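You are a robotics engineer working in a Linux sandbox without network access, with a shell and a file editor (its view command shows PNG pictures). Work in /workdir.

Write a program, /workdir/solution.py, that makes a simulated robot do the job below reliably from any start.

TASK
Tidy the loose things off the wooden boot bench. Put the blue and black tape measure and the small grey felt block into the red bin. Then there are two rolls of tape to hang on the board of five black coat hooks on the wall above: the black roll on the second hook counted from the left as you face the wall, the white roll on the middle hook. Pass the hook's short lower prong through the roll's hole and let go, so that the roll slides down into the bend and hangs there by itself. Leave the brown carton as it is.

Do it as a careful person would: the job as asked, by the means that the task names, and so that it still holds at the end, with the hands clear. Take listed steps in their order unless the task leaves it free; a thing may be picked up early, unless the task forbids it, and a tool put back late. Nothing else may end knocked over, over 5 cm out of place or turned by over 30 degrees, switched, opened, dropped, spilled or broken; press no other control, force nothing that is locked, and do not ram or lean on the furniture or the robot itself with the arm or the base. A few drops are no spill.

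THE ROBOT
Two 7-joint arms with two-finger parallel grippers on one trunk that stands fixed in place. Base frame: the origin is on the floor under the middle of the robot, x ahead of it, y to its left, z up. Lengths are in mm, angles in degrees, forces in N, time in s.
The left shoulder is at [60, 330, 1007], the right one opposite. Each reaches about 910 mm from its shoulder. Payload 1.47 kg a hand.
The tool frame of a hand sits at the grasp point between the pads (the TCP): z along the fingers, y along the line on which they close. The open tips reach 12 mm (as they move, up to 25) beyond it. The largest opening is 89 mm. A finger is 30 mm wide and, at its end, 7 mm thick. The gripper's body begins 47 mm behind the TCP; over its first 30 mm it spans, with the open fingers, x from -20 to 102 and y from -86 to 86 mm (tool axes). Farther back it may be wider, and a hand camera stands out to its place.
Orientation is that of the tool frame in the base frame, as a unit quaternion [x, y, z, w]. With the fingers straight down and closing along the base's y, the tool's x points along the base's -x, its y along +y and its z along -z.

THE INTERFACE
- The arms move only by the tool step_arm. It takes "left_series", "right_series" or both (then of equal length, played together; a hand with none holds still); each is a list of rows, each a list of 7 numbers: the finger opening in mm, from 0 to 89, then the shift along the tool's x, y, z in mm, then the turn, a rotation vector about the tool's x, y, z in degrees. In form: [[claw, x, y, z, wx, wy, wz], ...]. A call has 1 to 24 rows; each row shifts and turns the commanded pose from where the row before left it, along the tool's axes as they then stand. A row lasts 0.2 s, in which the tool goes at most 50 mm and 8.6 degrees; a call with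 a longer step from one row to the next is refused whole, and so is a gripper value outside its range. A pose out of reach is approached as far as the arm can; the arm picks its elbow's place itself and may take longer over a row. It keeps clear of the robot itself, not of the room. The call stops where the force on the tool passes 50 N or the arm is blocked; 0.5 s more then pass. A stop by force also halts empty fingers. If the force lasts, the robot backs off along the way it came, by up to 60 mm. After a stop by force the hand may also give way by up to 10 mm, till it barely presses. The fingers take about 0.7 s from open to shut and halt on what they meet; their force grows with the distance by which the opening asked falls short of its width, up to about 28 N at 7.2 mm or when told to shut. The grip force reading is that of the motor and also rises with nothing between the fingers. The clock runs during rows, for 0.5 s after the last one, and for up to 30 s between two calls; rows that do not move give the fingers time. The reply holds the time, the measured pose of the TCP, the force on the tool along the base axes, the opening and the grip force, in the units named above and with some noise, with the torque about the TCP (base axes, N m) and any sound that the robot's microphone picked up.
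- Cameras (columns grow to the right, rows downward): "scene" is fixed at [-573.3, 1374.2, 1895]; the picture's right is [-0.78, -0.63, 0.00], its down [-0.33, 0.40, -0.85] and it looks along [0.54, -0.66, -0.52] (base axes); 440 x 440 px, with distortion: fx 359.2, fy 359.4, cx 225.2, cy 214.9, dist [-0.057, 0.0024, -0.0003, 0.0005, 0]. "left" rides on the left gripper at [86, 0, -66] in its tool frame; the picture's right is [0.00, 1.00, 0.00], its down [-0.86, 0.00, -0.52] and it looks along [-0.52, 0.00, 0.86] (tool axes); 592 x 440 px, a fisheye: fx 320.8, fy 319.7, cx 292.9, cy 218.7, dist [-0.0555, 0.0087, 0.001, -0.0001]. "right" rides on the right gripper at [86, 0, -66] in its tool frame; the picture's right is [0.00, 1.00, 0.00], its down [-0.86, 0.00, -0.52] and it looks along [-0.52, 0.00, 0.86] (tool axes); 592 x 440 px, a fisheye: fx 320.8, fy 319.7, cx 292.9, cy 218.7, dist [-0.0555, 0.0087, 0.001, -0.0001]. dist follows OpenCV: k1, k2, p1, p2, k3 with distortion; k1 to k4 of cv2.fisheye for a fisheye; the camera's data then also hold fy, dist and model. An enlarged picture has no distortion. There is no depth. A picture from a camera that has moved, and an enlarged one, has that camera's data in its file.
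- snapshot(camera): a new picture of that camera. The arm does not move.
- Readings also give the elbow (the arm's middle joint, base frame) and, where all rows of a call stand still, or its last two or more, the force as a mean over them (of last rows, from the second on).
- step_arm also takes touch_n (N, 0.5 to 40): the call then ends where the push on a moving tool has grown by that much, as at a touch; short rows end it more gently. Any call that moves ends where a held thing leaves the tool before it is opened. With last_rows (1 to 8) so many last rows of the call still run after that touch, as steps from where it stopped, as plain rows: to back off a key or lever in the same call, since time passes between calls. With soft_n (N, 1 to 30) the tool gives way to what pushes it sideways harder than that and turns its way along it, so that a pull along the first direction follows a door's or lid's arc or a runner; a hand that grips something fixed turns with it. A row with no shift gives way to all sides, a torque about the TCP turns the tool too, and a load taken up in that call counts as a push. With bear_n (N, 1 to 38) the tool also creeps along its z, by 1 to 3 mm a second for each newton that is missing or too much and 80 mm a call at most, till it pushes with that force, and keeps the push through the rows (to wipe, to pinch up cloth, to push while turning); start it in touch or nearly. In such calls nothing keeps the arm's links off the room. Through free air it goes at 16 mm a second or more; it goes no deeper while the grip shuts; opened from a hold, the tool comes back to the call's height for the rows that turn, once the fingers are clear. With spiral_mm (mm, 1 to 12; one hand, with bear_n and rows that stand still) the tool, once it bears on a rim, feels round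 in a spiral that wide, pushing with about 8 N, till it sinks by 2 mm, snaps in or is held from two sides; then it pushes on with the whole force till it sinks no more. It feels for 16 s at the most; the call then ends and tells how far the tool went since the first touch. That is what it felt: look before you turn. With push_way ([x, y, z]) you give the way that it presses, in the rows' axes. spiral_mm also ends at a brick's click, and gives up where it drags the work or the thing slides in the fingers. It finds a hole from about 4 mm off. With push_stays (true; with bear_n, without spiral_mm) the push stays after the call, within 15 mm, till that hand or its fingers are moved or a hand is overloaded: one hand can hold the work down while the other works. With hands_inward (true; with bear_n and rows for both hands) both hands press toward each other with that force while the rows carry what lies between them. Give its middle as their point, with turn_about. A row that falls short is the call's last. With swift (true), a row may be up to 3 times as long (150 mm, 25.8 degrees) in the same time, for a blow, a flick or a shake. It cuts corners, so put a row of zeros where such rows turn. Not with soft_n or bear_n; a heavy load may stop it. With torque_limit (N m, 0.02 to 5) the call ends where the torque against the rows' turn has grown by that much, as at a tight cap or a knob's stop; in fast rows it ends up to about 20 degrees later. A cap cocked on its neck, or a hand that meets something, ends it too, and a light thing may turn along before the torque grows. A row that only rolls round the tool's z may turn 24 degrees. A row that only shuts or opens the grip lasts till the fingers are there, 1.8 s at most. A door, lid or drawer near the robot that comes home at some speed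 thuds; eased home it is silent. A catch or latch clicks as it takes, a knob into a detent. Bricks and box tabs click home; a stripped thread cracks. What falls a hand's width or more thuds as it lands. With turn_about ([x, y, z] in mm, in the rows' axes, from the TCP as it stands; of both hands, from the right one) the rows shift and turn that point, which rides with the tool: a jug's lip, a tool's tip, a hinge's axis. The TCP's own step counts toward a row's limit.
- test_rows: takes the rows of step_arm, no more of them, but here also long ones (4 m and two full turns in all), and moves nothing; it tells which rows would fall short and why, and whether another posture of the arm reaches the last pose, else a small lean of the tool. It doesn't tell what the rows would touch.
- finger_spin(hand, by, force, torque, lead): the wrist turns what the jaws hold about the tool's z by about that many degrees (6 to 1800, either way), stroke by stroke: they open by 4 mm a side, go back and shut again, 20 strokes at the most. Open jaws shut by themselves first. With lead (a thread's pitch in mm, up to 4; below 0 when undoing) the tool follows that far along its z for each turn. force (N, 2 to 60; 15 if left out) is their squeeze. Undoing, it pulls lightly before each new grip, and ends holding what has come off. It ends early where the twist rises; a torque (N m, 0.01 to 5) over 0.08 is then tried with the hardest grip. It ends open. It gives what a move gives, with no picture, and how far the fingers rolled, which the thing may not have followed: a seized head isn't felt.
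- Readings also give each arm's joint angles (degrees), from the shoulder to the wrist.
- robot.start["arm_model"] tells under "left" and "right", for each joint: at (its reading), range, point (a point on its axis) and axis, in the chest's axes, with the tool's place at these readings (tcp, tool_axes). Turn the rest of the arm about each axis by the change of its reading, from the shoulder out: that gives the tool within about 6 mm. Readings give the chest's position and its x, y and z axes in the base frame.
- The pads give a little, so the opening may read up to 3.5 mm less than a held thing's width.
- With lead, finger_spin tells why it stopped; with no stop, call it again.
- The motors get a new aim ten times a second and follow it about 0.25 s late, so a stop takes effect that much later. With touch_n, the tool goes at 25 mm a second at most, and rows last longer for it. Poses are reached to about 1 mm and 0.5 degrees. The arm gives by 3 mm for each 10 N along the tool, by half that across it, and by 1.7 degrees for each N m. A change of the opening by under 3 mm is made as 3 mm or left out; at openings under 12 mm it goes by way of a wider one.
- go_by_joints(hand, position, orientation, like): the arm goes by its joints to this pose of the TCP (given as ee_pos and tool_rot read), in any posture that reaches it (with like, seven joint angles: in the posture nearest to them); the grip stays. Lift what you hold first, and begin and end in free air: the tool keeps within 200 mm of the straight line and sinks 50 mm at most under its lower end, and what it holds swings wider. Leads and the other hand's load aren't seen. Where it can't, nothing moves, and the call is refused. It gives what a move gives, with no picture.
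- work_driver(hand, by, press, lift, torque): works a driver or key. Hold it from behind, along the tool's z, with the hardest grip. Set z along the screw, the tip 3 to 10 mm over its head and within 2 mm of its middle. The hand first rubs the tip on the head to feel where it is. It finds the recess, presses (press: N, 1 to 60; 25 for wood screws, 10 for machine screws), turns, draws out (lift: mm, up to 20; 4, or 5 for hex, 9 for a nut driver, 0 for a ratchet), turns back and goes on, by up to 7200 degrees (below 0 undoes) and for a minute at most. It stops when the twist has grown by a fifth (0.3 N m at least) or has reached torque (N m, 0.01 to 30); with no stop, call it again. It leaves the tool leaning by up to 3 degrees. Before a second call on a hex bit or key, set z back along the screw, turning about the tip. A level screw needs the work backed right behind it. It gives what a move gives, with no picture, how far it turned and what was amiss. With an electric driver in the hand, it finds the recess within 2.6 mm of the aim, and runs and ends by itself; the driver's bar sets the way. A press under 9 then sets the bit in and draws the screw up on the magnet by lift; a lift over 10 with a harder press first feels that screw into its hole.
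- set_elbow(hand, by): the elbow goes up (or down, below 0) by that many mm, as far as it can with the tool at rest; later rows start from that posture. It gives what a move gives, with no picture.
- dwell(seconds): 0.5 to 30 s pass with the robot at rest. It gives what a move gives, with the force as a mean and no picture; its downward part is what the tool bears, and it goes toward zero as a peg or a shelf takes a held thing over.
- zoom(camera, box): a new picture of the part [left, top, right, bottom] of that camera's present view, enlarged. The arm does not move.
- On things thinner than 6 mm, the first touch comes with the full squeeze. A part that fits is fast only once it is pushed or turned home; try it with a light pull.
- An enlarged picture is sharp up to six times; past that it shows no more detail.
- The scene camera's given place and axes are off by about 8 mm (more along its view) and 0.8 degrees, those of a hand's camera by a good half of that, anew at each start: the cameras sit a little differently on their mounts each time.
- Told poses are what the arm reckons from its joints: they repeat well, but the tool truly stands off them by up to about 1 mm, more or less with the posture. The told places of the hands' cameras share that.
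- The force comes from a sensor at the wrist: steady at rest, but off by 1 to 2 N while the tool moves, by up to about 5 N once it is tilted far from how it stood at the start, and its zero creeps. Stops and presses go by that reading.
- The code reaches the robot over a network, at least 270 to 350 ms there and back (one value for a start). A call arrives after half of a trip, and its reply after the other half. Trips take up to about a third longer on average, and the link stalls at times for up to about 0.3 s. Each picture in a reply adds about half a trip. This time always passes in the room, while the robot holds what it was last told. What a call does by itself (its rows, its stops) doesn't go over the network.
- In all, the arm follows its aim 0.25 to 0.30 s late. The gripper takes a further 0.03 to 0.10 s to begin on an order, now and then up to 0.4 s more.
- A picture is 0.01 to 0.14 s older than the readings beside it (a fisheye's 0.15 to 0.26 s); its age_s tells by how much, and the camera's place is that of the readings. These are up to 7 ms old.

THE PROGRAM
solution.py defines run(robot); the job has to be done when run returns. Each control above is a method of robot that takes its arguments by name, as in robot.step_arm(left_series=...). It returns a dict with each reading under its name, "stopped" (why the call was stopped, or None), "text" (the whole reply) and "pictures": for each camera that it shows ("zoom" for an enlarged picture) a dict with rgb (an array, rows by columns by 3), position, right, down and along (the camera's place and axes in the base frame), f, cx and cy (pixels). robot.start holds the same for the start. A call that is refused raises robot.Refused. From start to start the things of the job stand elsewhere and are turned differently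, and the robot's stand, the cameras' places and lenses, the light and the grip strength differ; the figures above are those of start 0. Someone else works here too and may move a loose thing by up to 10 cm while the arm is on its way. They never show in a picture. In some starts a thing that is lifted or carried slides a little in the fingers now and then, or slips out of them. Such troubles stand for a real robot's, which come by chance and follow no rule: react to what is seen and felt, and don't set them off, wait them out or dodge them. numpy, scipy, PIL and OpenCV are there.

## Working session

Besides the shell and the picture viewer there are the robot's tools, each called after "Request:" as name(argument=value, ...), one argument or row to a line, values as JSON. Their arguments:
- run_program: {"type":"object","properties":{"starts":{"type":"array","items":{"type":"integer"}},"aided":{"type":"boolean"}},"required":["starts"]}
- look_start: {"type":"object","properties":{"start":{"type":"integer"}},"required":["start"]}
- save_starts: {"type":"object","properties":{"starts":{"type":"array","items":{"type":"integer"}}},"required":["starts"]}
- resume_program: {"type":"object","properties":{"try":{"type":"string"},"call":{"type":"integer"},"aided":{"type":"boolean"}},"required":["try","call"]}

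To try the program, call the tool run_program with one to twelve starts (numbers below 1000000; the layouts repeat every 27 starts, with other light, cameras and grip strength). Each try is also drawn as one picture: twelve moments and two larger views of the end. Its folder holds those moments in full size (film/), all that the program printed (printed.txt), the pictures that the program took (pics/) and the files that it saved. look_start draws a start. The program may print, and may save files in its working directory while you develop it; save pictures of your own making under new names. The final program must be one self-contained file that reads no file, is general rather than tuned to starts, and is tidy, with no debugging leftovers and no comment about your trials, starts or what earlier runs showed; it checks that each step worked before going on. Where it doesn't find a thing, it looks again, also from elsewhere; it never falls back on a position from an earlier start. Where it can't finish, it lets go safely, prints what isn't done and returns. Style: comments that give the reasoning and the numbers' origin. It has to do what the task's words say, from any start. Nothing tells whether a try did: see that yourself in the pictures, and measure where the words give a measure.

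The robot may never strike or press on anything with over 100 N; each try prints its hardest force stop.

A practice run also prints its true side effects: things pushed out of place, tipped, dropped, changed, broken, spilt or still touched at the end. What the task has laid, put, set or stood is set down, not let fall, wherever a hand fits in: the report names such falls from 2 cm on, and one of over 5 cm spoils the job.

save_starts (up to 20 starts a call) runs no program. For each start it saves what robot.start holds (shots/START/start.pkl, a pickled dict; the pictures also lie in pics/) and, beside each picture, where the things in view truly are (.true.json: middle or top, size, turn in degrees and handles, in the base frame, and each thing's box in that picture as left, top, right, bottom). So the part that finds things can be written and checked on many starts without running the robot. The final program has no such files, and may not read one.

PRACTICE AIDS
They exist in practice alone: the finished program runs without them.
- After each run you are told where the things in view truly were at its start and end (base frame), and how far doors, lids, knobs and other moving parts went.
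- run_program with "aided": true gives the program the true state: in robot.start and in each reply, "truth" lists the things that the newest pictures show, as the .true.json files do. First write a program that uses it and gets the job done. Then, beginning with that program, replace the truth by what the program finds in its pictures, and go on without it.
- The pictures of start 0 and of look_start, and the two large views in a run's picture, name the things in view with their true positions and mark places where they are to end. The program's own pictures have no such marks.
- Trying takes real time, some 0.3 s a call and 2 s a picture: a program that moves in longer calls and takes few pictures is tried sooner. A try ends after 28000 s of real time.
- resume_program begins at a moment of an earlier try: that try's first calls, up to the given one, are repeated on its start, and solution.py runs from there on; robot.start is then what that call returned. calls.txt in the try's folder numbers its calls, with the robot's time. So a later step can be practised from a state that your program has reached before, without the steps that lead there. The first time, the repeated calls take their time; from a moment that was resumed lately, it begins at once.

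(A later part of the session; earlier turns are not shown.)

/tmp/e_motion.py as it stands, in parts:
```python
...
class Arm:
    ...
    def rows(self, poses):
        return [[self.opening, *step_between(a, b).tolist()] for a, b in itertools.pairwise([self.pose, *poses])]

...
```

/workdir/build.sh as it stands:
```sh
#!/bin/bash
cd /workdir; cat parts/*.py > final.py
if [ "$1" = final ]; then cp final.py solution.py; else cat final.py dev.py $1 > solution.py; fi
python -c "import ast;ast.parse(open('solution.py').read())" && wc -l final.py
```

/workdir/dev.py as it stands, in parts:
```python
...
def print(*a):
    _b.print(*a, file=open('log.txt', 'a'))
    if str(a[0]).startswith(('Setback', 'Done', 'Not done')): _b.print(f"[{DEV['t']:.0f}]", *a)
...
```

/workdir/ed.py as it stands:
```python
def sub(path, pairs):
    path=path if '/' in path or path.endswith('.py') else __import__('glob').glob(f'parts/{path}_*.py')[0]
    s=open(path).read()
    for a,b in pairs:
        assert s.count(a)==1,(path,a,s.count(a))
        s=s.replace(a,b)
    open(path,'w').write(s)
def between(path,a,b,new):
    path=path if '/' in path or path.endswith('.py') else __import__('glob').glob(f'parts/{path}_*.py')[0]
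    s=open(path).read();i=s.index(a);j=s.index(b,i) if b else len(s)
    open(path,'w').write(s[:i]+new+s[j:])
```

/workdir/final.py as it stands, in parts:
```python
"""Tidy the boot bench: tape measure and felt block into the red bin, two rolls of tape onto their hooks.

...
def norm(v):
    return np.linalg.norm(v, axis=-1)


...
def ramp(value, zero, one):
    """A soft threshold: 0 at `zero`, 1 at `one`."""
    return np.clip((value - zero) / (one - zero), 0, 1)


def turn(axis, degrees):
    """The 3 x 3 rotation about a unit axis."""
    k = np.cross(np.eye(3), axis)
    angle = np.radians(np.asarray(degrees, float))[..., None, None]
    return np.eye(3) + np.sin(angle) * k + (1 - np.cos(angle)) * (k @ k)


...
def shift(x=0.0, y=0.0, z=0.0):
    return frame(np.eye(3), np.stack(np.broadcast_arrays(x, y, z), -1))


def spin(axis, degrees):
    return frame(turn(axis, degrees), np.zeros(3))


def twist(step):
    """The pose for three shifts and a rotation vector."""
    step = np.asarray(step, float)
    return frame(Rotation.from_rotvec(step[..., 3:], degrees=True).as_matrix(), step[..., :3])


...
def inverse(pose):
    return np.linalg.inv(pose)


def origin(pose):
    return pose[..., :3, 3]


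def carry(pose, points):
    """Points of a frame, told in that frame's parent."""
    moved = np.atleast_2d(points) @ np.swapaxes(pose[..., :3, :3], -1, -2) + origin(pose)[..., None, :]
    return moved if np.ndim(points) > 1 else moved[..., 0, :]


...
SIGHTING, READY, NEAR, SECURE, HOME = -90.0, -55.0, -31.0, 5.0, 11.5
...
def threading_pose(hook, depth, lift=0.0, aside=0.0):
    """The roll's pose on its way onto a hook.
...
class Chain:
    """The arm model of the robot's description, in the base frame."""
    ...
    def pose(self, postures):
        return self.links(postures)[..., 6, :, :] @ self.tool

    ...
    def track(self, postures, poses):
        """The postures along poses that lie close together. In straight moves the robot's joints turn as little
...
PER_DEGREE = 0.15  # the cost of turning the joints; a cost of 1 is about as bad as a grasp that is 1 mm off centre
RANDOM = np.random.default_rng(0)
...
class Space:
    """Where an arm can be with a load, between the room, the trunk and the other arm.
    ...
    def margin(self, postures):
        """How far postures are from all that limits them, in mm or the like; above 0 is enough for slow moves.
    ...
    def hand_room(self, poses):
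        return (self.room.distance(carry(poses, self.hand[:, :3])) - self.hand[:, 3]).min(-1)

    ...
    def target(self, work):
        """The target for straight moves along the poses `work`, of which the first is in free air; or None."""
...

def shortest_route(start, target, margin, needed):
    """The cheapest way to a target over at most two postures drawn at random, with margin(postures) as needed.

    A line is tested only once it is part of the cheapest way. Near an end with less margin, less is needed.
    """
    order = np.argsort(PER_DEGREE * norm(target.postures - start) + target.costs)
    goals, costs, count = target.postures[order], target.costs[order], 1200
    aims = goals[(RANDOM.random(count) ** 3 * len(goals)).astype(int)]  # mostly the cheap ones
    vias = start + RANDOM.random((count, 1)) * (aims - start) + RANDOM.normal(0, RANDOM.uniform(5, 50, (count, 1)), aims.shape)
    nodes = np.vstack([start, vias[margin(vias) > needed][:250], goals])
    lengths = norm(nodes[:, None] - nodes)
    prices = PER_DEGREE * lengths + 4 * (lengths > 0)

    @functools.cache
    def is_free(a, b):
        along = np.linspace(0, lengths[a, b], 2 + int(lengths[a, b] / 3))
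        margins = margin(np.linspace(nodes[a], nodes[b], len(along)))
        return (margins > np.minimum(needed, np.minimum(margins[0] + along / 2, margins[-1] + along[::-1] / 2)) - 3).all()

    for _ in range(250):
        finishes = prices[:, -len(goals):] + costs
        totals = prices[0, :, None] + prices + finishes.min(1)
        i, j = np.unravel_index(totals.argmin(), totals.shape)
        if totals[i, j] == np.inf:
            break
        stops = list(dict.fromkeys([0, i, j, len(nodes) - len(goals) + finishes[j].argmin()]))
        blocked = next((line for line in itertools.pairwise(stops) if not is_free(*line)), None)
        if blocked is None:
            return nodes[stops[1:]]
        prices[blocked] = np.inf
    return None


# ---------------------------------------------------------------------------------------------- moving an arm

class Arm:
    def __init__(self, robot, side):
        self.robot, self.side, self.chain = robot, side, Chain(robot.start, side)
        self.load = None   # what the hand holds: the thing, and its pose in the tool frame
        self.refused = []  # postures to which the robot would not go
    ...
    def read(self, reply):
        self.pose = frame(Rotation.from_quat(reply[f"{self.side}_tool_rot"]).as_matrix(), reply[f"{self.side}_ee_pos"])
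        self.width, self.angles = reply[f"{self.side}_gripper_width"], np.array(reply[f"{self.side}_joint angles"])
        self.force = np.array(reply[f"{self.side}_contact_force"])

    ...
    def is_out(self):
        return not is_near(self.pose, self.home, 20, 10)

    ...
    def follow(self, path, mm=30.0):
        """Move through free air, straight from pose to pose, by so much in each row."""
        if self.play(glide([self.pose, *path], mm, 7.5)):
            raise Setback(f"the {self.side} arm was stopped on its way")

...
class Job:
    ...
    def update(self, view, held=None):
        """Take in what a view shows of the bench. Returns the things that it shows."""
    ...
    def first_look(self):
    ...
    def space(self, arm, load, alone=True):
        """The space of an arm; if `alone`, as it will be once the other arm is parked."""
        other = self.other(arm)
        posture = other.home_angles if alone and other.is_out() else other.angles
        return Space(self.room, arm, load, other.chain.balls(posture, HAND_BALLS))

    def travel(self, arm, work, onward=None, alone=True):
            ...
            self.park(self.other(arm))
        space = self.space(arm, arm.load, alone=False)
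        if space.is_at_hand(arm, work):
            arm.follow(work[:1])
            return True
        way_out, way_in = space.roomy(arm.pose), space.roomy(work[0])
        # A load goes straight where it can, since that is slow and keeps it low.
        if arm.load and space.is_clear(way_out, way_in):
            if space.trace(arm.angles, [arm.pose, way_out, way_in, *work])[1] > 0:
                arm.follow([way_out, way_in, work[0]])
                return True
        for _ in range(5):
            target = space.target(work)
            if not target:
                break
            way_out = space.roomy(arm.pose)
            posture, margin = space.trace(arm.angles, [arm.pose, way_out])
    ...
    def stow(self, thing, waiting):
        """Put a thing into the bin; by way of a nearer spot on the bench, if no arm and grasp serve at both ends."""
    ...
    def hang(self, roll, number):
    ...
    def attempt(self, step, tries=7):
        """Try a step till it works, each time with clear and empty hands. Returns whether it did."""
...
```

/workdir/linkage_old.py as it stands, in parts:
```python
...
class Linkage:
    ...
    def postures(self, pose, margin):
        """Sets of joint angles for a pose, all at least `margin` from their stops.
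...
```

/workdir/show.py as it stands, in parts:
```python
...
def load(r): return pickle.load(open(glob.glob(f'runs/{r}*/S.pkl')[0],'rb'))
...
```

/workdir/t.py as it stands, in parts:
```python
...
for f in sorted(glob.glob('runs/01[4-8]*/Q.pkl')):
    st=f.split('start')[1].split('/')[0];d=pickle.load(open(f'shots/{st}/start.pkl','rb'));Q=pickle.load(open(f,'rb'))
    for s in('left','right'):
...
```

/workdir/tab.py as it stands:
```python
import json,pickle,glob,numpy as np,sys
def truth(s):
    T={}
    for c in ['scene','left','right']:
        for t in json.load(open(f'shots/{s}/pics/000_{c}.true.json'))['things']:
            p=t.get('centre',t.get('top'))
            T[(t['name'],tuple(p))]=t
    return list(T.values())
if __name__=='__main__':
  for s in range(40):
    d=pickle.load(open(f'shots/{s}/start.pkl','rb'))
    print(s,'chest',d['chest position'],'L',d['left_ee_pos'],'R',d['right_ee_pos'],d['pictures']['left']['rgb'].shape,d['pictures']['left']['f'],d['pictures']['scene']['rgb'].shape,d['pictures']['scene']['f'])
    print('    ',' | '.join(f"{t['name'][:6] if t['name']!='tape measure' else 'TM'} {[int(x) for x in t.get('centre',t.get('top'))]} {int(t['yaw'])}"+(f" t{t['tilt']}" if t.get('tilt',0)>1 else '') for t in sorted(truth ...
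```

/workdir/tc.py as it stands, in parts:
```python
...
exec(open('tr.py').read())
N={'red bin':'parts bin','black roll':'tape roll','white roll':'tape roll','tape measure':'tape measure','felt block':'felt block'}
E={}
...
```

```bash
cd /workdir && cat > mock.py <<'E'
import pickle,sys,time,builtins
exec(open('final.py').read())
from tab import truth
np.set_printoptions(precision=1,suppress=True,linewidth=220)
V='-v' in sys.argv
class Mock:
    class Refused(Exception): pass
    def __init__(s,d):
        s.start=d;s.ch={n:Chain(d,n) for n in('left','right')};s.q={n:np.array(d[n+'_joint angles']) for n in s.ch};s.w={n:88.8 for n in s.ch};s.t=0;s.hold=30;s.n=[0,0];s.low=99;s.log=[]
    def reply(s,stopped=None):
        r={'stopped':stopped}
        for n in s.ch:
            p=s.ch[n].pose(s.q[n]);r.update({n+'_ee_pos':origin(p),n+'_tool_rot':Rotation.from_matrix(p[:3,:3]).as_quat(),n+'_gripper_width':s.w[n],n+'_joint angles':s.q[n],n+'_contact_force':[0,0,0]})
        return r
    def note(s,n,Q):
        arm=s.job.arms[n=='right'];m=s.job.space(arm,arm.load,False).margin(Q).min();s.low=min(s.low,m);return m
    def step_arm(s,touch_n=None,**k):
        (n,rows),=k.items();n=n.split('_')[0];p=s.ch[n].pose(s.q[n]);P=[]
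        for r in rows: p=p@twist(r[1:]);P.append(p)
        Q=s.ch[n].track(s.q[n],P);m=s.note(n,Q);s.q[n]=np.clip(Q[-1],s.ch[n].low,s.ch[n].high);s.t+=.85+.2*len(rows);s.w[n]=rows[-1][0] or s.hold
        if V and len(rows)>5: print('      rows',n,len(rows),origin(P[-1]).round(),'margin',round(m))
        return s.reply('touch' if touch_n==3 else None)
    def go_by_joints(s,hand,position,orientation,like):
        like=np.array(like);m=s.note(hand,np.linspace(s.q[hand],like,12));s.t+=1.4+np.abs(like-s.q[hand]).max()/50;s.n[bool(s.job.arms[hand=='right'].load)]+=1
        goal=s.ch[hand].pose(like);s.q[hand]=s.ch[hand].track(like+R.normal(0,2,7),[goal]*3)[-1]
        if V: print('      swing',hand,like.round(),np.round(position),'margin',round(m))
        return s.reply()
    def dwell(s,seconds): s.t+=.85;return s.reply()
R=np.random.default_rng(1)
class J(Job):
    def look(s,arm):
        s.robot.t+=1.5;seen=[]
        for t,p in s.true.items():
            if arm.load and arm.load[0] is t or t in s.hung: continue
            if t.pose is not None and t.seen_from==np.inf and t is not s.bin: s.true[t]=p=t.pose
            if norm(origin(p)-origin(arm.pose))<500: t.shape=t.shapes[0];t.pose=p@shift(*R.normal(0,1,2));t.seen_from=200;t.last_place=origin(p);seen.append(t)
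        return seen
    def plan(s,thing,d):
        t0=time.process_time()
        try: r=super().plan(thing,d)
        except NoWay: s.notes.append('NOWAY '+thing.name);raise
        s.robot.hold=r[1].width;l=inverse(s.room.wall)@r[1].pose
        s.notes.append(f"{thing.name[:2]}:{r[0].side[0]}{round(r[1].cost)}")
        if V: print('  plan',thing.name,r[0].side,'lean',round(np.degrees(np.arccos(np.clip(-l[2,2],-1,1)))),'yaw',round(np.degrees(np.arctan2(l[0,1],-l[1,1]))),'cost',round(r[1].cost),'onward',len(r[2].costs),r[2].costs.min().round(),'cpu',round(time.process_time()-t0,1))
        return r
    def travel(s,arm,work,*a,**k):
        t0=time.process_time();r=super().travel(arm,work,*a,**k)
        if V: print('    travel',arm.side,origin(work[0]).round(),r,'cpu',round(time.process_time()-t0,1))
        if not r: s.notes.append('x')
        return r
    def measure_grip(s,arm):
        if not getattr(s,'piv',None) is arm.load[0]: s.piv=arm.load[0];arm.load=arm.load[0],spin(Y,R.uniform(-3,9)*PIV)@arm.load[1]@shift(z=R.uniform(-10,0))
    def thread(s,arm,hook): arm.follow([threading_pose(hook,HOME)@inverse(arm.load[1])],5);s.robot.t+=35;return True
PIV=1
Arm_view=Arm.view
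Arm.view=lambda s,picture=None: picture and Arm_view(s,picture)
def refit_rack(v,r,d): return r,np.ones(5)
def find_rack(v,w): return RACK,5
def refit_roll(v,g): return g[len(g)//2],1
for st in eval(sys.argv[1]):
    d=pickle.load(open(f'shots/{st}/start.pkl','rb'));m=Mock(d);job=J(m);m.job=job;job.notes=[];t0=time.process_time();job.first_look()
    T=truth(st);h=[t for t in T if 'third' in t['name']][0];RACK=shift(*h['top'])@spin(Z,h['yaw']+90)@shift(-5.7,0,-32)
    job.room.wall=spin(Z,h['yaw']+90)@shift(np.array(h['top'])@turn(Z,h['yaw']+90)[:,0]+55,0,460)
    rolls=sorted([t for t in T if t['name']=='tape roll'],key=lambda t:-carry(inverse(RACK),t['centre'])[1]);g=lambda n:[t for t in T if t['name']==n][0]
    P=lambda t:shift(*t['centre'][:2],460)@spin(Z,t['yaw'])
    job.true={job.bin:P(g('parts bin')),job.black:P(rolls[0]),job.white:P(rolls[1]),job.measure:P(g('tape measure')),job.block:P(g('felt block'))}
    steps={'tm':lambda:job.stow(job.measure,job.block),'bl':lambda:job.stow(job.block,None),'b':lambda:job.hang(job.black,2),'w':lambda:job.hang(job.white,3),'p':job.park_both}
    miss=[n for n,f in steps.items() if not job.attempt(f,3)]
    print(st,'MISSING' if miss else 'ok',miss,'t',round(m.t),'swings',m.n,'low',round(m.low),'cpu',round(time.process_time()-t0),'out',[int(a.is_out()) for a in job.arms],' '.join(job.notes),flush=True)
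E
python mock.py [1] -v
```

```text
  plan tape measure right lean 0 yaw 142 cost 0 onward 51 0.0 cpu 0.2
      swing right [  54.  -20.  -22.  107.  -13.   89. -142.] [ 420. -179. 1142.] margin 62
      swing right [  48.    0.  -15.  116.   -6.   62. -133.] [476. -84. 979.] margin 90
      swing right [  42.   20.   -8.  124.    0.   35. -124.] [477. -60. 788.] margin 108
      swing right [  36.   41.   -1.  132.    7.    8. -115.] [419. -98. 619.] margin 109
    travel right [419. -98. 619.] True cpu 0.1
  plan tape measure right lean 0 yaw 142 cost 0 onward 53 0.0 cpu 0.2
    travel right [422. -97. 619.] True cpu 0.0
      rows right 23 [422. -97. 504.] margin 92
      rows right 8 [422. -97. 619.] margin 92
      rows right 12 [ 522. -439.  623.] margin 59
    travel right [ 522. -439.  623.] True cpu 0.0
    travel right [ 521. -439.  623.] True cpu 0.0
      rows right 13 [ 521. -439.  560.] margin 59
Setback: the tape measure did not come to stand where it should.
      rows right 6 [ 560. -310.  619.] margin 58
    travel right [ 560. -310.  619.] True cpu 0.0
    travel right [ 595. -310.  619.] True cpu 0.0
      rows right 13 [ 595. -310.  556.] margin 42
Setback: the tape measure did not come to stand where it should.
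    travel right [ 595. -310.  619.] True cpu 0.0
      rows right 13 [ 595. -310.  556.] margin 42
Setback: the tape measure did not come to stand where it should.
    travel right [ 595. -310.  619.] True cpu 0.0
      rows right 13 [ 595. -310.  556.] margin 42
Setback: the tape measure did not come to stand where it should.
    travel right [ 595. -310.  619.] True cpu 0.0
      rows right 13 [ 595. -310.  556.] margin 42
Setback: the tape measure did not come to stand where it should.
    travel right [ 595. -310.  619.] True cpu 0.0
      rows right 13 [ 595. -310.  556.] margin 42
Setback: the tape measure did not come to stand where it should.
    travel right [ 595. -310.  619.] True cpu 0.0
      rows right 13 [ 595. -310.  556.] margin 42
Setback: the tape measure did not come to stand where it should.
    travel right [ 595. -310.  619.] True cpu 0.0
      rows right 13 [ 595. -310.  556.] margin 42
Setback: the tape measure did not come to stand where it should.
    travel right [ 595. -310.  619.] True cpu 0.0
      rows right 13 [ 595. -310.  556.] margin 42
Setback: the tape measure did not come to stand where it should.
    travel right [ 595. -310.  619.] True cpu 0.0
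      rows right 13 [ 595. -310.  556.] margin 42
Setback: the tape measure did not come to stand where it should.
    travel right [ 595. -310.  619.] True cpu 0.0
      rows right 13 [ 595. -310.  556.] margin 42
Setback: the tape measure did not come to stand where it should.
    travel right [ 595. -310.  619.] True cpu 0.0
      rows right 13 [ 595. -310.  556.] margin 42
Setback: the tape measure did not come to stand where it should.
    travel right [ 595. -310.  619.] True cpu 0.0
      rows right 13 [ 595. -310.  556.] margin 42
Setback: the tape measure did not come to stand where it should.
    travel right [ 595. -310.  619.] True cpu 0.0
      rows right 13 [ 595. -310.  556.] margin 42
Setback: the tape measure did not come to stand where it should.
    travel right [ 595. -310.  619.] True cpu 0.0
      rows right 13 [ 595. -310.  556.] margin 42
Setback: the tape measure did not come to stand where it should.
1 MISSING ['tm', 'bl', 'b', 'w', 'p'] t 153 swings [4, 0] low 42 cpu 5 out [0, 1] ta:r0 ta:r0
```

```bash
cd /workdir && sed -i "s/'touch' if touch_n==3 else None/'touch' if touch_n==3 and origin(P[-1]@s.job.arms[n=='right'].load[1])[2]<462 else None/" mock.py && python mock.py [1] -v | tail -75; (python mock.py "range(0,14)" > /tmp/m1.txt 2>&1 & python mock.py "range(14,27)" > /tmp/m2.txt 2>&1; wait; cat /tmp/m1.txt /tmp/m2.txt)
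```

```text
      rows right 13 [ 521. -439.  560.] margin 59
      rows right 13 [ 521. -439.  496.] margin 60
      rows right 6 [ 521. -439.  623.] margin 59
  plan felt block right lean 0 yaw 178 cost 25 onward 85 0.0 cpu 9.1
      swing right [   8.   50.    6.  113.  -14.   19. -136.] [ 551. -195.  609.] margin 59
      swing right [  32.   56.   10.  103.  -22.   24. -120.] [459.  41. 597.] margin 84
    travel right [459.  41. 597.] True cpu 0.1
  plan felt block right lean 0 yaw 178 cost 25 onward 85 0.0 cpu 0.5
    travel right [458.  40. 597.] True cpu 0.0
      rows right 23 [458.  40. 482.] margin 84
      rows right 8 [458.  40. 597.] margin 84
      rows right 16 [ 444. -408.  601.] margin 26
    travel right [ 444. -408.  601.] True cpu 0.0
    travel right [ 444. -408.  601.] True cpu 0.0
      rows right 13 [ 444. -408.  538.] margin 26
      rows right 13 [ 444. -408.  474.] margin 36
      rows right 6 [ 444. -408.  601.] margin 27
      swing right [   2.   25.    0.  144.  -23.  -11. -141.] [ 522. -267.  725.] margin 27
      swing right [  28.    7.   -4.  155.   -0.  -27. -119.] [ 517. -134.  870.] margin 70
      swing right [  42.   12.   -6.  134.   17.  -41. -108.] [ 592.  -11. 1043.] margin 70
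      swing right [ 57.  17.  -7. 114.  34. -55. -97.] [ 569.   80. 1211.] margin 68
      swing right [ 71.  22.  -8.  93.  51. -69. -86.] [ 483.  119. 1329.] margin 54
      swing right [ 87.  28. -10.  73.  68. -83. -75.] [ 370.  120. 1380.] margin 28
    travel right [ 370.  120. 1380.] True cpu 1.2
  plan black roll left lean 30 yaw 0 cost 0 onward 52 0.0 cpu 1.6
      swing right [ 80.  10. -14.  79.  45. -33. -94.] [ 413.  181. 1513.] margin 27
      swing right [  74.   -7.  -19.   86.   23.   17. -113.] [ 415.  150. 1489.] margin 50
      swing right [  67.  -24.  -23.   92.    1.   67. -132.] [ 415.  -35. 1354.] margin 96
      swing right [  63.  -41.  -29.   99.  -21.  117. -150.] [ 327. -330. 1230.] margin 66
    travel right [ 327. -330. 1230.] True cpu 0.1
      swing left [  74.  -17.  -25.  109.  -21.   94. -108.] [ 368.  117. 1109.] margin 63
      swing left [ 62.  17. -17. 121. -11.  64. -83.] [378.  79. 819.] margin 90
      swing left [ 33.  37.  -7. 124.  -0.  16. -44.] [515. 122. 677.] margin 107
      swing left [  3.  56.   4. 126.  10. -32.  -6.] [586. 293. 608.] margin 87
    travel left [586. 293. 608.] True cpu 1.3
  plan black roll left lean 30 yaw 0 cost 0 onward 52 0.0 cpu 0.1
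    travel left [588. 295. 608.] True cpu 0.0
      rows left 23 [588. 295. 493.] margin 84
      rows left 8 [588. 295. 608.] margin 84
      rows left 16 [ 528.  288. 1083.] margin 60
      rows left 15 [ 495.  283. 1500.] margin 68
    travel left [ 495.  283. 1500.] True cpu 0.1
    travel left [ 558.  283. 1543.] True cpu 0.0
    travel left [ 558.  283. 1543.] True cpu 0.0
      rows left 14 [ 614.  283. 1508.] margin 105
      rows left 10 [ 560.  283. 1511.] margin 106
    travel left [ 494.  240. 1500.] True cpu 0.0
  plan white roll left lean 30 yaw 0 cost 0 onward 43 0.0 cpu 0.7
    travel left [589.  67. 608.] False cpu 2.5
  plan white roll left lean 30 yaw 0 cost 0 onward 43 0.0 cpu 0.8
      swing left [  2. -22.  24. 100.  29.  19.   5.] [ 507.   42. 1468.] margin 106
      swing left [34. -4. 22. 92. 29. 18. 19.] [ 406. -197. 1398.] margin 43
      swing left [40. 12. 10. 97. 25. 10. 23.] [ 539. -201. 1188.] margin 41
      swing left [ 44.  29.  -0. 101.  21.   2.  26.] [ 603. -157.  961.] margin 102
      swing left [ 52.  62. -20. 111.  14. -14.  32.] [589.  67. 608.] margin 92
    travel left [589.  67. 608.] True cpu 1.8
  plan white roll left lean 30 yaw 0 cost 0 onward 43 0.0 cpu 0.1
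    travel left [588.  68. 608.] True cpu 0.0
      rows left 23 [588.  68. 493.] margin 80
      rows left 8 [588.  68. 608.] margin 80
      rows left 16 [ 528.   62. 1083.] margin 57
      rows left 15 [ 495.   57. 1500.] margin 39
    travel left [ 495.   57. 1500.] True cpu 0.1
    travel left [ 559.   57. 1542.] True cpu 0.0
    travel left [ 559.   57. 1542.] True cpu 0.0
      rows left 14 [ 616.   57. 1507.] margin 49
      rows left 10 [ 560.   57. 1515.] margin 52
    travel left [ 494.  100. 1500.] True cpu 0.0
      swing left [ 138.   35. -121.  105.   16.   39.   -3.] [ 541.   37. 1282.] margin 66
      swing left [ 140.   26. -107.  110.   13.   54.  -19.] [ 474.  -15. 1091.] margin 89
      swing left [125.   8. -88. 107.   4.  72. -49.] [ 434.   21. 1025.] margin 100
      swing left [112. -11. -69. 104.  -7.  89. -78.] [ 396.   75. 1062.] margin 94
      swing left [  85.  -51.  -33.   97.  -30.  124. -135.] [ 327.  330. 1230.] margin 64
    travel left [ 327.  330. 1230.] True cpu 0.3
1 ok [] t 271 swings [30, 0] low 26 cpu 24 out [0, 0] ta:r0 ta:r0 fe:r25 fe:r25 bl:l0 bl:l0 wh:l0 x wh:l0 wh:l0
0 ok [] t 280 swings [30, 14] low 29 cpu 40 out [0, 0] ta:l0 ta:l0 fe:l10 fe:l10 bl:l0 bl:l0 wh:l18 x wh:l18 x wh:l72 x wh:l18 x wh:l72 wh:l72
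1 ok [] t 267 swings [27, 0] low 7 cpu 20 out [0, 0] ta:r0 ta:r0 fe:r0 fe:r0 bl:l0 bl:l0 wh:l0 wh:l0
Setback: no way was found to bring the white roll to its hook.
2 ok [] t 293 swings [24, 6] low 32 cpu 28 out [0, 0] ta:r0 ta:r0 fe:r25 fe:r25 bl:l0 bl:l0 wh:l0 x wh:l0 wh:l0 x wh:l45 wh:l45
3 ok [] t 268 swings [26, 4] low 36 cpu 27 out [0, 0] ta:r0 ta:r0 fe:r38 fe:r38 bl:l0 bl:l0 wh:l0 x wh:l0 x wh:l45 x wh:l0 x wh:l45 wh:l45
4 ok [] t 265 swings [23, 5] low 39 cpu 23 out [0, 0] ta:r0 ta:r0 fe:r0 fe:r0 bl:l0 bl:l0 wh:l0 x wh:l0 x wh:l45 wh:l45
5 ok [] t 263 swings [26, 0] low 34 cpu 8 out [0, 0] ta:r0 ta:r0 fe:r22 fe:r22 bl:l0 bl:l0 wh:l0 wh:l0
6 ok [] t 264 swings [24, 4] low 33 cpu 26 out [0, 0] ta:r0 ta:r0 fe:r12 fe:r12 bl:l0 bl:l0 wh:l0 x wh:l0 x wh:l45 wh:l45
Setback: no way was found to bring the white roll to its hook.
7 ok [] t 290 swings [24, 8] low 12 cpu 20 out [0, 0] ta:r0 ta:r0 fe:r6 fe:r0 bl:l0 bl:l0 wh:l0 wh:l0 x wh:l0 wh:l0
Setback: no way was found to bring the black roll to its hook.
8 ok [] t 295 swings [26, 4] low 4 cpu 34 out [0, 0] ta:r0 ta:r0 fe:r6 fe:r6 bl:l0 bl:l0 x bl:l0 bl:l0 wh:l0 x wh:l0 x wh:l45 x wh:l0 x wh:l45 wh:l45
9 ok [] t 264 swings [25, 0] low 19 cpu 9 out [0, 0] ta:r0 ta:r0 fe:r38 fe:r38 bl:l0 bl:l0 wh:l0 wh:l0
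Setback: no way was found to bring the white roll to its hook.
Setback: no way was found to bring the white roll to its hook.
10 ok [] t 323 swings [26, 5] low 22 cpu 29 out [0, 0] ta:r0 ta:r0 fe:r0 fe:r0 bl:l0 bl:l0 wh:l0 wh:l0 x wh:l0 wh:l0 x wh:l45 wh:l45
11 ok [] t 267 swings [27, 4] low 9 cpu 12 out [0, 0] ta:r0 ta:r0 fe:r37 fe:r37 bl:l0 bl:l0 wh:l0 wh:l0
12 ok [] t 278 swings [27, 9] low 16 cpu 14 out [0, 0] ta:l83 ta:l72 fe:l38 fe:l38 bl:l0 bl:l0 wh:l27 wh:l27
13 ok [] t 268 swings [25, 0] low 5 cpu 10 out [0, 0] ta:r0 ta:r0 fe:r6 fe:r0 bl:l0 bl:l0 wh:l0 wh:l0
14 ok [] t 267 swings [28, 0] low 3 cpu 16 out [0, 0] ta:r0 ta:r0 fe:r25 fe:r25 bl:l0 bl:l0 wh:l0 wh:l0
15 ok [] t 266 swings [28, 0] low 29 cpu 17 out [0, 0] ta:l0 ta:l0 fe:l0 fe:l0 bl:l0 bl:l0 wh:l18 x wh:l18 wh:l18
Setback: no way was found to bring the white roll to its hook.
Setback: no way was found to bring the white roll to its hook.
16 ok [] t 321 swings [24, 3] low -10 cpu 26 out [0, 0] ta:r16 ta:r13 fe:r43 fe:r43 bl:l0 bl:l0 wh:l0 wh:l0 x wh:l0 wh:l0 x wh:l45 wh:l45
Setback: the hook is out of reach, as the roll now sits in the fingers.
17 ok [] t 325 swings [28, 12] low 8 cpu 18 out [0, 0] ta:r0 ta:r0 fe:r20 fe:r20 bl:l0 bl:l0 wh:l0 wh:l0 x wh:l0 wh:l45
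18 ok [] t 268 swings [28, 0] low 13 cpu 13 out [0, 0] ta:r0 ta:r0 fe:r0 fe:r0 bl:l0 bl:l0 wh:l0 wh:l0
Setback: no way was found to bring the black roll to its hook.
Setback: no way was found to bring the black roll to its hook.
19 ok [] t 319 swings [25, 0] low 47 cpu 25 out [0, 0] ta:r0 ta:r0 fe:r0 fe:r0 bl:l0 bl:l0 x bl:l0 bl:l0 x bl:l45 bl:l45 wh:l0 x wh:l0 x wh:l45 wh:l45
20 ok [] t 264 swings [27, 0] low 50 cpu 10 out [0, 0] ta:r0 ta:r0 fe:r6 fe:r0 bl:l0 bl:l0 wh:l0 wh:l0
21 ok [] t 271 swings [28, 2] low 20 cpu 14 out [0, 0] ta:r0 ta:r0 fe:r37 fe:r44 bl:l0 bl:l0 wh:l0 wh:l0
22 ok [] t 274 swings [29, 8] low 26 cpu 14 out [0, 0] ta:r0 ta:r0 fe:r12 fe:r22 bl:r14 bl:r14 wh:r0 wh:r0
23 ok [] t 281 swings [33, 2] low 7 cpu 32 out [0, 0] ta:l12 ta:l12 fe:r0 fe:r0 bl:l0 bl:l0 wh:l0 x wh:l0 x wh:l45 x wh:l0 x wh:l45 wh:l45
24 ok [] t 326 swings [42, 3] low 2 cpu 26 out [0, 0] ta:r0 ta:r0 NOWAY felt block fe:l37 fe:l37 fe:r0 fe:r0 bl:l0 bl:l0 wh:l0 wh:l0
25 ok [] t 270 swings [23, 8] low 22 cpu 35 out [0, 0] ta:r0 ta:r0 fe:r0 fe:r0 bl:l0 bl:l0 wh:l0 x wh:l0 x wh:l45 x wh:l0 x wh:l45 wh:l45
26 ok [] t 281 swings [33, 7] low 38 cpu 10 out [0, 0] ta:r50 ta:r41 fe:r0 fe:r0 bl:l0 bl:l0 wh:r0 wh:r0
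```

```bash
cd /workdir && cat >> mock.py <<'E'
if '-p' in sys.argv: pickle.dump(PROB,open(sys.argv[-1],'wb'))
E
python - <<'E'
from ed import *
sub('mock.py',[("PIV=1\n","""PIV=1
import copy;PROB=[];_route=Space.route
def route(s,a,t):
    t0=time.process_time();r=_route(s,a,t)
    if r is None or len(r)>1: PROB.append((st,copy.deepcopy(s),a,t,r is not None))
    return r
Space.route=route
""")])
E
(python mock.py "range(0,14)" -p /tmp/p1.pkl > /tmp/m1.txt 2>&1 & python mock.py "range(14,27)" -p /tmp/p2.pkl > /tmp/m2.txt 2>&1; wait)
cat > t.py <<'E'
import pickle,sys,time
exec(open('final.py').read())
np.set_printoptions(precision=0,suppress=True,linewidth=220)
P=pickle.load(open('/tmp/p1.pkl','rb'))+pickle.load(open('/tmp/p2.pkl','rb'))
print(len(P),sum(p[4] for p in P))
for st,s,a,t,ok in P:
    if ok: continue
    k=np.argmin(PER_DEGREE*norm(t.postures-a)+t.costs)
    w=inverse(s.room.wall)
    print(st,len(s.hand),a,'m',s.margin(a).round(),s.hand_room(s.chain.pose(a)).round(),'->',t.postures[k],len(t.costs),'m',s.margin(t.postures[k]).round(),s.hand_room(t.entry).round(),'sh',carry(w,s.chain.shoulder))
E
python t.py
```

```text
147 110
0 8 [ 50. -83.   7. 105. -92. 100.  22.] m 80.0 83.0 -> [  55.  -83. -125.  153. -140.   91.  139.] 108 m 42.0 48.0 sh [-424.  191.  547.]
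0 8 [ 50. -83.   7. 105. -92. 100.  22.] m 80.0 83.0 -> [  55.  -83. -125.  153. -140.   91.  139.] 108 m 42.0 48.0 sh [-424.  191.  547.]
0 8 [ 50. -83.   7. 105. -92. 100.  22.] m 80.0 83.0 -> [  28.  -77. -134.  134.  -50.   43. -105.] 40 m 58.0 66.0 sh [-424.  191.  547.]
0 8 [ 50. -83.   7. 105. -92. 100.  22.] m 80.0 83.0 -> [  55.  -83. -125.  153. -140.   91.  139.] 108 m 42.0 48.0 sh [-424.  191.  547.]
2 8 [-25. -37.  15. 109.  40.  21. -29.] m 113.0 83.0 -> [ 23.  58.   5. 117.  36. -28. -13.] 135 m 90.0 41.0 sh [-640.  330.  547.]
2 9 [ 21.  58.   8. 116.  40. -29. -18.] m 90.0 44.0 -> [-26. -41.  32. 107.   5.  21.  15.] 50 m 87.0 53.0 sh [-640.  330.  547.]
3 8 [-25. -37.  15. 110.  39.  21. -28.] m 113.0 83.0 -> [ 23.  58.   5. 117.  36. -28. -13.] 135 m 90.0 41.0 sh [-640.  330.  547.]
3 8 [-25. -37.  15. 110.  39.  21. -28.] m 113.0 83.0 -> [ 23.  58.   5. 117.  36. -28. -13.] 135 m 90.0 41.0 sh [-640.  330.  547.]
3 8 [-25. -37.  15. 110.  39.  21. -28.] m 113.0 83.0 -> [ 16.  68.  13. 116.  29. -54. -12.] 82 m 68.0 74.0 sh [-640.  330.  547.]
3 8 [-25. -37.  15. 110.  39.  21. -28.] m 113.0 83.0 -> [ 23.  58.   5. 117.  36. -28. -13.] 135 m 90.0 41.0 sh [-640.  330.  547.]
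4 8 [-19. -43.   4. 113.  39.  26. -34.] m 113.0 83.0 -> [ 14.  55.   8. 131.  24. -38.  -7.] 130 m 83.0 42.0 sh [-590.  330.  547.]
4 8 [-19. -43.   4. 113.  39.  26. -34.] m 113.0 83.0 -> [ 14.  55.   8. 131.  24. -38.  -7.] 130 m 83.0 42.0 sh [-590.  330.  547.]
6 8 [-47. -42.  24. 107.  62.  32. -42.] m 99.0 83.0 -> [ 18.  59.  11. 115.  44. -30. -23.] 135 m 88.0 44.0 sh [-640.  330.  547.]
6 8 [-47. -42.  24. 107.  62.  32. -42.] m 99.0 83.0 -> [ 18.  59.  11. 115.  44. -30. -23.] 135 m 88.0 44.0 sh [-640.  330.  547.]
7 9 [ 21.  56.  -3. 123.  15. -29.   5.] m 90.0 44.0 -> [-11. -38.  19. 110.  -9.  20.  20.] 52 m 112.0 53.0 sh [-640.  330.  547.]
8 9 [-21.  57.  15. 125.   8. -31. -24.] m 88.0 42.0 -> [ -4. -38.  -2. 113.  19.  19. -19.] 53 m 112.0 53.0 sh [-640.  330.  547.]
8 8 [-47. -42.  24. 107.  62.  32. -42.] m 100.0 83.0 -> [ 18.  59.  11. 115.  43. -30. -23.] 135 m 89.0 41.0 sh [-640.  330.  547.]
8 8 [-47. -42.  24. 107.  62.  32. -42.] m 100.0 83.0 -> [ 18.  59.  11. 115.  43. -30. -23.] 135 m 89.0 41.0 sh [-640.  330.  547.]
8 8 [-47. -42.  24. 107.  62.  32. -42.] m 100.0 83.0 -> [ 12.  69.  18. 116.  30. -56. -17.] 82 m 67.0 74.0 sh [-640.  330.  547.]
8 8 [-47. -42.  24. 107.  62.  32. -42.] m 100.0 83.0 -> [ 18.  59.  11. 115.  43. -30. -23.] 135 m 89.0 41.0 sh [-640.  330.  547.]
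10 9 [ 14.  57.   6. 121.  27. -30. -11.] m 89.0 43.0 -> [-20. -41.  24. 110.   7.  19.   9.] 52 m 112.0 53.0 sh [-640.  330.  547.]
10 9 [ 22.  57.   5. 121.  33. -30. -10.] m 89.0 58.0 -> [-20. -41.  24. 110.   7.  19.   9.] 52 m 112.0 53.0 sh [-640.  330.  547.]
15 8 [-75. -46. -16. 108.  53.  53. -55.] m 80.0 83.0 -> [-28.  54.   4. 139.  63. -38.  21.] 95 m 61.0 50.0 sh [-474.  191.  547.]
16 9 [-21.  60.  27. 133.  24. -44. -35.] m 77.0 43.0 -> [-15. -48.  10. 117.  21.  23. -13.] 41 m 113.0 53.0 sh [-590.  330.  547.]
16 9 [-15.  61.  29. 134.  29. -48. -34.] m 74.0 58.0 -> [-15. -48.  10. 117.  21.  23. -13.] 41 m 113.0 53.0 sh [-590.  330.  547.]
19 9 [-20.  57.  12. 125.   5. -31. -21.] m 88.0 43.0 -> [ -4. -38.  -2. 113.  19.  19. -19.] 53 m 112.0 53.0 sh [-640.  330.  547.]
19 9 [-27.  56.  13. 127.  -1. -31. -22.] m 88.0 58.0 -> [ -4. -38.  -2. 113.  19.  19. -19.] 53 m 112.0 53.0 sh [-640.  330.  547.]
19 8 [ -73.  -21.   28.   70. -117.  -54.  143.] m 63.0 83.0 -> [  -4.   56.   19.  107. -125.   21.  125.] 135 m 111.0 42.0 sh [-640.  330.  547.]
19 8 [ -73.  -21.   28.   70. -117.  -54.  143.] m 63.0 83.0 -> [  -4.   56.   19.  107. -125.   21.  125.] 135 m 111.0 42.0 sh [-640.  330.  547.]
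23 8 [-154.   39.  154.  109.  -16.   18.   -1.] m 54.0 83.0 -> [-147.  -61.  150.  123.  -26.  -34.   50.] 140 m 65.0 44.0 sh [-640.  330.  547.]
23 8 [-154.   39.  154.  109.  -16.   18.   -1.] m 54.0 83.0 -> [-147.  -61.  150.  123.  -26.  -34.   50.] 140 m 65.0 44.0 sh [-640.  330.  547.]
23 8 [-154.   39.  154.  109.  -16.   18.   -1.] m 54.0 83.0 -> [-138.  -74.  147.  125.   -3.  -54.   45.] 56 m 69.0 76.0 sh [-640.  330.  547.]
23 8 [-154.   39.  154.  109.  -16.   18.   -1.] m 54.0 83.0 -> [-147.  -61.  150.  123.  -26.  -34.   50.] 140 m 65.0 44.0 sh [-640.  330.  547.]
25 8 [-36. -39.  20. 108.  51.  26. -36.] m 113.0 83.0 -> [ 21.  58.   8. 116.  40. -29. -18.] 135 m 90.0 41.0 sh [-640.  330.  547.]
25 8 [-36. -39.  20. 108.  51.  26. -36.] m 113.0 83.0 -> [ 21.  58.   8. 116.  40. -29. -18.] 135 m 90.0 41.0 sh [-640.  330.  547.]
25 8 [-36. -39.  20. 108.  51.  26. -36.] m 113.0 83.0 -> [ 12.  69.  18. 116.  30. -56. -17.] 82 m 67.0 74.0 sh [-640.  330.  547.]
25 8 [-36. -39.  20. 108.  51.  26. -36.] m 113.0 83.0 -> [ 21.  58.   8. 116.  40. -29. -18.] 135 m 90.0 41.0 sh [-640.  330.  547.]
```

```bash
cd /workdir && cat > t.py <<'E'
import pickle,sys,time
exec(open('final.py').read())
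np.set_printoptions(precision=0,suppress=True,linewidth=220)
P=pickle.load(open('/tmp/p1.pkl','rb'))+pickle.load(open('/tmp/p2.pkl','rb'))
def A(start, target, margin, needed, RAD=float(sys.argv[2]), PEN=float(sys.argv[3])):
    order = np.argsort(PER_DEGREE * norm(target.postures - start) + target.costs)
    goals, costs, count = target.postures[order], target.costs[order], 1200
    aims = goals[(RANDOM.random(count) ** 3 * len(goals)).astype(int)]  # mostly the cheap ones
    vias = start + RANDOM.random((count, 1)) * (aims - start) + RANDOM.normal(0, RANDOM.uniform(5, 50, (count, 1)), aims.shape)
    nodes = np.vstack([start, vias[margin(vias) > needed][:250], goals])
    lengths = norm(nodes[:, None] - nodes)
    prices = PER_DEGREE * lengths + 4 * (lengths > 0)
    @functools.cache
    def obstacle(a, b):
        along = np.linspace(0, lengths[a, b], 2 + int(lengths[a, b] / 3))
        line=np.linspace(nodes[a], nodes[b], len(along))
        margins = margin(line)
        lack=np.minimum(needed, np.minimum(margins[0] + along / 2, margins[-1] + along[::-1] / 2)) - 3-margins
        return line[lack.argmax()] if lack.max()>0 else None
    for it in range(150):
        finishes = prices[:, -len(goals):] + costs
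        totals = prices[0, :, None] + prices + finishes.min(1)
        i, j = np.unravel_index(totals.argmin(), totals.shape)
        if totals[i, j] == np.inf: break
        stops = list(dict.fromkeys([0, i, j, len(nodes) - len(goals) + finishes[j].argmin()]))
        blocked = next((line for line in itertools.pairwise(stops) if obstacle(*line) is not None), None)
        if blocked is None:
            IT.append(it);TI.append(needed);return nodes[stops[1:]]
        d=norm(nodes-obstacle(*blocked))
        foot=np.clip((d[:,None]**2-d**2+lengths**2)/(2*lengths+1e-9),0,None)
        miss=np.where((foot>0)&(foot<lengths),np.sqrt(np.abs(d[:,None]**2-foot**2)),np.minimum(d[:,None],d))
        prices+=PEN*ramp(miss,RAD,0)*(lengths>0)
        prices[blocked] = np.inf
    return None
def B(start,target,margin,needed):
    order = np.argsort(PER_DEGREE * norm(target.postures - start) + target.costs)
    goals=target.postures[order][:20]
    def reach(a,b):
        L=norm(b-a);along=np.linspace(0,L,2+int(L/3));line=np.linspace(a,b,len(along));m=margin(line)
        ok=m>np.minimum(needed,m[0]+along/2)-3
        return line[-1] if ok.all() else line[max(ok.argmin()-3,0)]
    return None
shortest_route=eval(sys.argv[1]);IT=[];TI=[];R=[]
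for st,s,a,t,ok in P:
    t0=time.process_time();r=s.route(a,t)
    R.append((r is not None,time.process_time()-t0,0 if r is None else norm(np.diff(np.vstack([a,r]),axis=0)).sum()/norm(t.postures-a).min()))
    if r is None: print('fail',st)
R=np.array(R,float);print(sys.argv[1:],'ok',R[:,0].sum(),len(R),'cpu',R[:,1].mean(),R[:,1].max(),'len',np.mean(R[R[:,0]>0,2]),R[:,2].max(),'it',np.mean(IT),np.max(IT),'tier20',TI.count(20))
E
(python t.py A 30 10 & python t.py A 45 6; wait; python t.py A 60 4 & python t.py A 45 15; wait)
```

```text
['A', '45', '6'] ok 147.0 147 cpu 0.23685834415646265 0.8106918840000006 len 1.6844852169163331 3.5618817368636626 it 22.782312925170068 96 tier20 0
['A', '30', '10'] ok 147.0 147 cpu 0.23564722945578226 0.7481006130000054 len 1.572310206817012 2.630301057752209 it 22.292517006802722 96 tier20 0
['A', '45', '15'] ok 147.0 147 cpu 0.19669042368027204 0.577823583999999 len 1.803353017480987 3.5618817368636626 it 16.047619047619047 70 tier20 0
['A', '60', '4'] ok 147.0 147 cpu 0.3020519956530613 0.9208405500000012 len 1.788295961924787 3.3923348784684952 it 32.224489795918366 113 tier20 0
```

```bash
cd /workdir && python - <<'E'
from ed import *
between('f','def shortest_route',None,'''def shortest_route(start, target, margin, needed):
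    """The cheapest way to a target over at most two postures drawn at random, with margin(postures) as needed.

    A line is tested only once it is part of the cheapest way. Near an end with less margin, less is needed.
    """
    order = np.argsort(PER_DEGREE * norm(target.postures - start) + target.costs)
    goals, costs, count = target.postures[order], target.costs[order], 1200
    aims = goals[(RANDOM.random(count) ** 3 * len(goals)).astype(int)]  # mostly the cheap ones
    vias = RANDOM.normal(start + RANDOM.random((count, 1)) * (aims - start), RANDOM.uniform(5, 50, (count, 1)))
    nodes = np.vstack([start, vias[margin(vias) > needed][:250], goals])
    lengths = norm(nodes[:, None] - nodes)
    prices = PER_DEGREE * lengths + 4 * (lengths > 0)

    @functools.cache
    def obstacle(a, b):
        """The worst posture on a line, or None if all are good."""
        line = np.linspace(nodes[a], nodes[b], 2 + int(lengths[a, b] / 3))
        margins, gone = margin(line), norm(line - line[0])
        lack = np.minimum(np.minimum(margins[0] + gone / 2, margins[-1] + gone[::-1] / 2), needed) - margins
        return line[lack.argmax()] if lack.max() > 3 else None

    for _ in range(250):
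        finishes = prices[:, -len(goals):] + costs
        totals = prices[0, :, None] + prices + finishes.min(1)
        i, j = np.unravel_index(totals.argmin(), totals.shape)
        if totals[i, j] == np.inf:
            break
        stops = list(dict.fromkeys([0, i, j, len(nodes) - len(goals) + finishes[j].argmin()]))
        blocked = next((line for line in itertools.pairwise(stops) if obstacle(*line) is not None), None)
        if blocked is None:
            return nodes[stops[1:]]
        # Other lines that pass near the obstacle are likely to be blocked too, so they are put off.
        away = norm(nodes - obstacle(*blocked))[:, None]
        foot = (away ** 2 - away.T ** 2 + lengths ** 2) / (2 * lengths + 1e-9)
        miss = np.sqrt(np.abs(away ** 2 - foot ** 2 + (foot - np.clip(foot, 0, lengths)) ** 2))
        prices += 10 * ramp(miss, 30, 0) * (lengths > 0)
        prices[blocked] = np.inf
    return None
''')
sub('i',[("[arm.pose, way_out, way_in, *work])[1] > 0:","[arm.pose, way_out, way_in, *work])[1] > 15:")])
E
./build.sh final; (python mock.py "range(0,14)" > /tmp/m1.txt 2>&1 & python mock.py "range(14,27)" > /tmp/m2.txt 2>&1; wait; cat /tmp/m1.txt /tmp/m2.txt)
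```

```text
1577 final.py
0 ok [] t 286 swings [31, 15] low 29 cpu 31 out [0, 0] ta:l0 ta:l0 fe:l10 fe:l10 bl:l0 bl:l0 wh:l14 x wh:l14 x wh:l72 wh:l72
1 ok [] t 277 swings [31, 0] low 22 cpu 17 out [0, 0] ta:r0 ta:r0 fe:r0 fe:r0 bl:l0 bl:l0 wh:l0 wh:l0
2 ok [] t 273 swings [28, 10] low 33 cpu 16 out [0, 0] ta:r0 ta:r0 fe:r25 fe:r25 bl:l0 bl:l0 wh:l0 wh:l0
3 ok [] t 277 swings [27, 12] low 19 cpu 13 out [0, 0] ta:r0 ta:r0 fe:r38 fe:r38 bl:l0 bl:l0 wh:l0 wh:l0
4 ok [] t 276 swings [30, 9] low 40 cpu 13 out [0, 0] ta:r0 ta:r0 fe:r0 fe:r0 bl:l0 bl:l0 wh:l0 wh:l0
5 ok [] t 268 swings [25, 6] low 33 cpu 9 out [0, 0] ta:r0 ta:r0 fe:r22 fe:r22 bl:l0 bl:l0 wh:l0 wh:l0
6 ok [] t 278 swings [27, 11] low 7 cpu 14 out [0, 0] ta:r0 ta:r0 fe:r18 fe:r18 bl:l0 bl:l0 wh:l0 wh:l0
7 ok [] t 278 swings [30, 10] low 11 cpu 8 out [0, 0] ta:r0 ta:r0 fe:r6 fe:r0 bl:l0 bl:l0 wh:l0 wh:l0
8 ok [] t 272 swings [30, 4] low 44 cpu 9 out [0, 0] ta:r0 ta:r0 fe:r6 fe:r6 bl:l0 bl:l0 wh:l0 wh:l0
9 ok [] t 273 swings [30, 0] low 19 cpu 8 out [0, 0] ta:r0 ta:r0 fe:r38 fe:r38 bl:l0 bl:l0 wh:l0 wh:l0
10 ok [] t 279 swings [29, 11] low 21 cpu 16 out [0, 0] ta:r0 ta:r0 fe:r10 fe:r6 bl:l0 bl:l0 wh:l0 wh:l0
11 ok [] t 289 swings [30, 15] low 11 cpu 10 out [0, 0] ta:r0 ta:r0 fe:r37 fe:r37 bl:l0 bl:l0 wh:l0 wh:l0
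12 ok [] t 291 swings [33, 8] low 20 cpu 12 out [0, 0] ta:l83 ta:l85 fe:l37 fe:l31 bl:l0 bl:l0 wh:l14 wh:l14
13 ok [] t 275 swings [30, 0] low 38 cpu 6 out [0, 0] ta:r0 ta:r0 fe:r6 fe:r0 bl:l0 bl:l0 wh:l0 wh:l0
14 ok [] t 263 swings [26, 0] low 42 cpu 14 out [0, 0] ta:r0 ta:r0 fe:r25 fe:r25 bl:l0 bl:l0 wh:l0 wh:l0
15 ok [] t 273 swings [27, 4] low 30 cpu 11 out [0, 0] ta:l0 ta:l0 fe:l0 fe:l0 bl:l0 bl:l0 wh:l18 wh:l18
16 ok [] t 284 swings [31, 9] low -10 cpu 15 out [0, 0] ta:r16 ta:r15 fe:r43 fe:r43 bl:l0 bl:l0 wh:l0 wh:l0
Setback: the hook is out of reach, as the roll now sits in the fingers.
17 ok [] t 332 swings [30, 12] low 10 cpu 17 out [0, 0] ta:r0 ta:r0 fe:r16 fe:r24 bl:l0 bl:l0 wh:l0 wh:l0 x wh:l0 wh:l45
18 ok [] t 267 swings [26, 4] low 43 cpu 9 out [0, 0] ta:r0 ta:r0 fe:r0 fe:r0 bl:l0 bl:l0 wh:l0 wh:l0
19 ok [] t 272 swings [27, 6] low 25 cpu 8 out [0, 0] ta:r0 ta:r0 fe:r0 fe:r0 bl:l0 bl:l0 wh:l0 wh:l0
20 ok [] t 273 swings [29, 6] low 45 cpu 8 out [0, 0] ta:r0 ta:r0 fe:r0 fe:r0 bl:l0 bl:l0 wh:l0 wh:l0
21 ok [] t 278 swings [27, 7] low 30 cpu 15 out [0, 0] ta:r0 ta:r0 fe:r38 fe:r44 bl:l0 bl:l0 wh:l0 wh:l0
22 ok [] t 268 swings [26, 3] low 16 cpu 13 out [0, 0] ta:r0 ta:r0 fe:r12 fe:r12 bl:r14 bl:r14 wh:r0 wh:r0
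23 ok [] t 287 swings [34, 6] low 4 cpu 11 out [0, 0] ta:l12 ta:l12 fe:r0 fe:r0 bl:l0 bl:l0 wh:l0 wh:l0
24 ok [] t 330 swings [44, 0] low 24 cpu 19 out [0, 0] ta:r0 ta:r0 NOWAY felt block fe:l37 fe:l37 fe:r0 fe:r0 bl:l0 bl:l0 wh:l0 wh:l0
25 ok [] t 283 swings [29, 11] low 23 cpu 15 out [0, 0] ta:r0 ta:r0 fe:r31 fe:r31 bl:l0 bl:l0 wh:l0 wh:l0
26 ok [] t 288 swings [34, 5] low 18 cpu 8 out [0, 0] ta:r50 ta:r38 fe:r0 fe:r0 bl:l0 bl:l0 wh:r0 wh:r0
```

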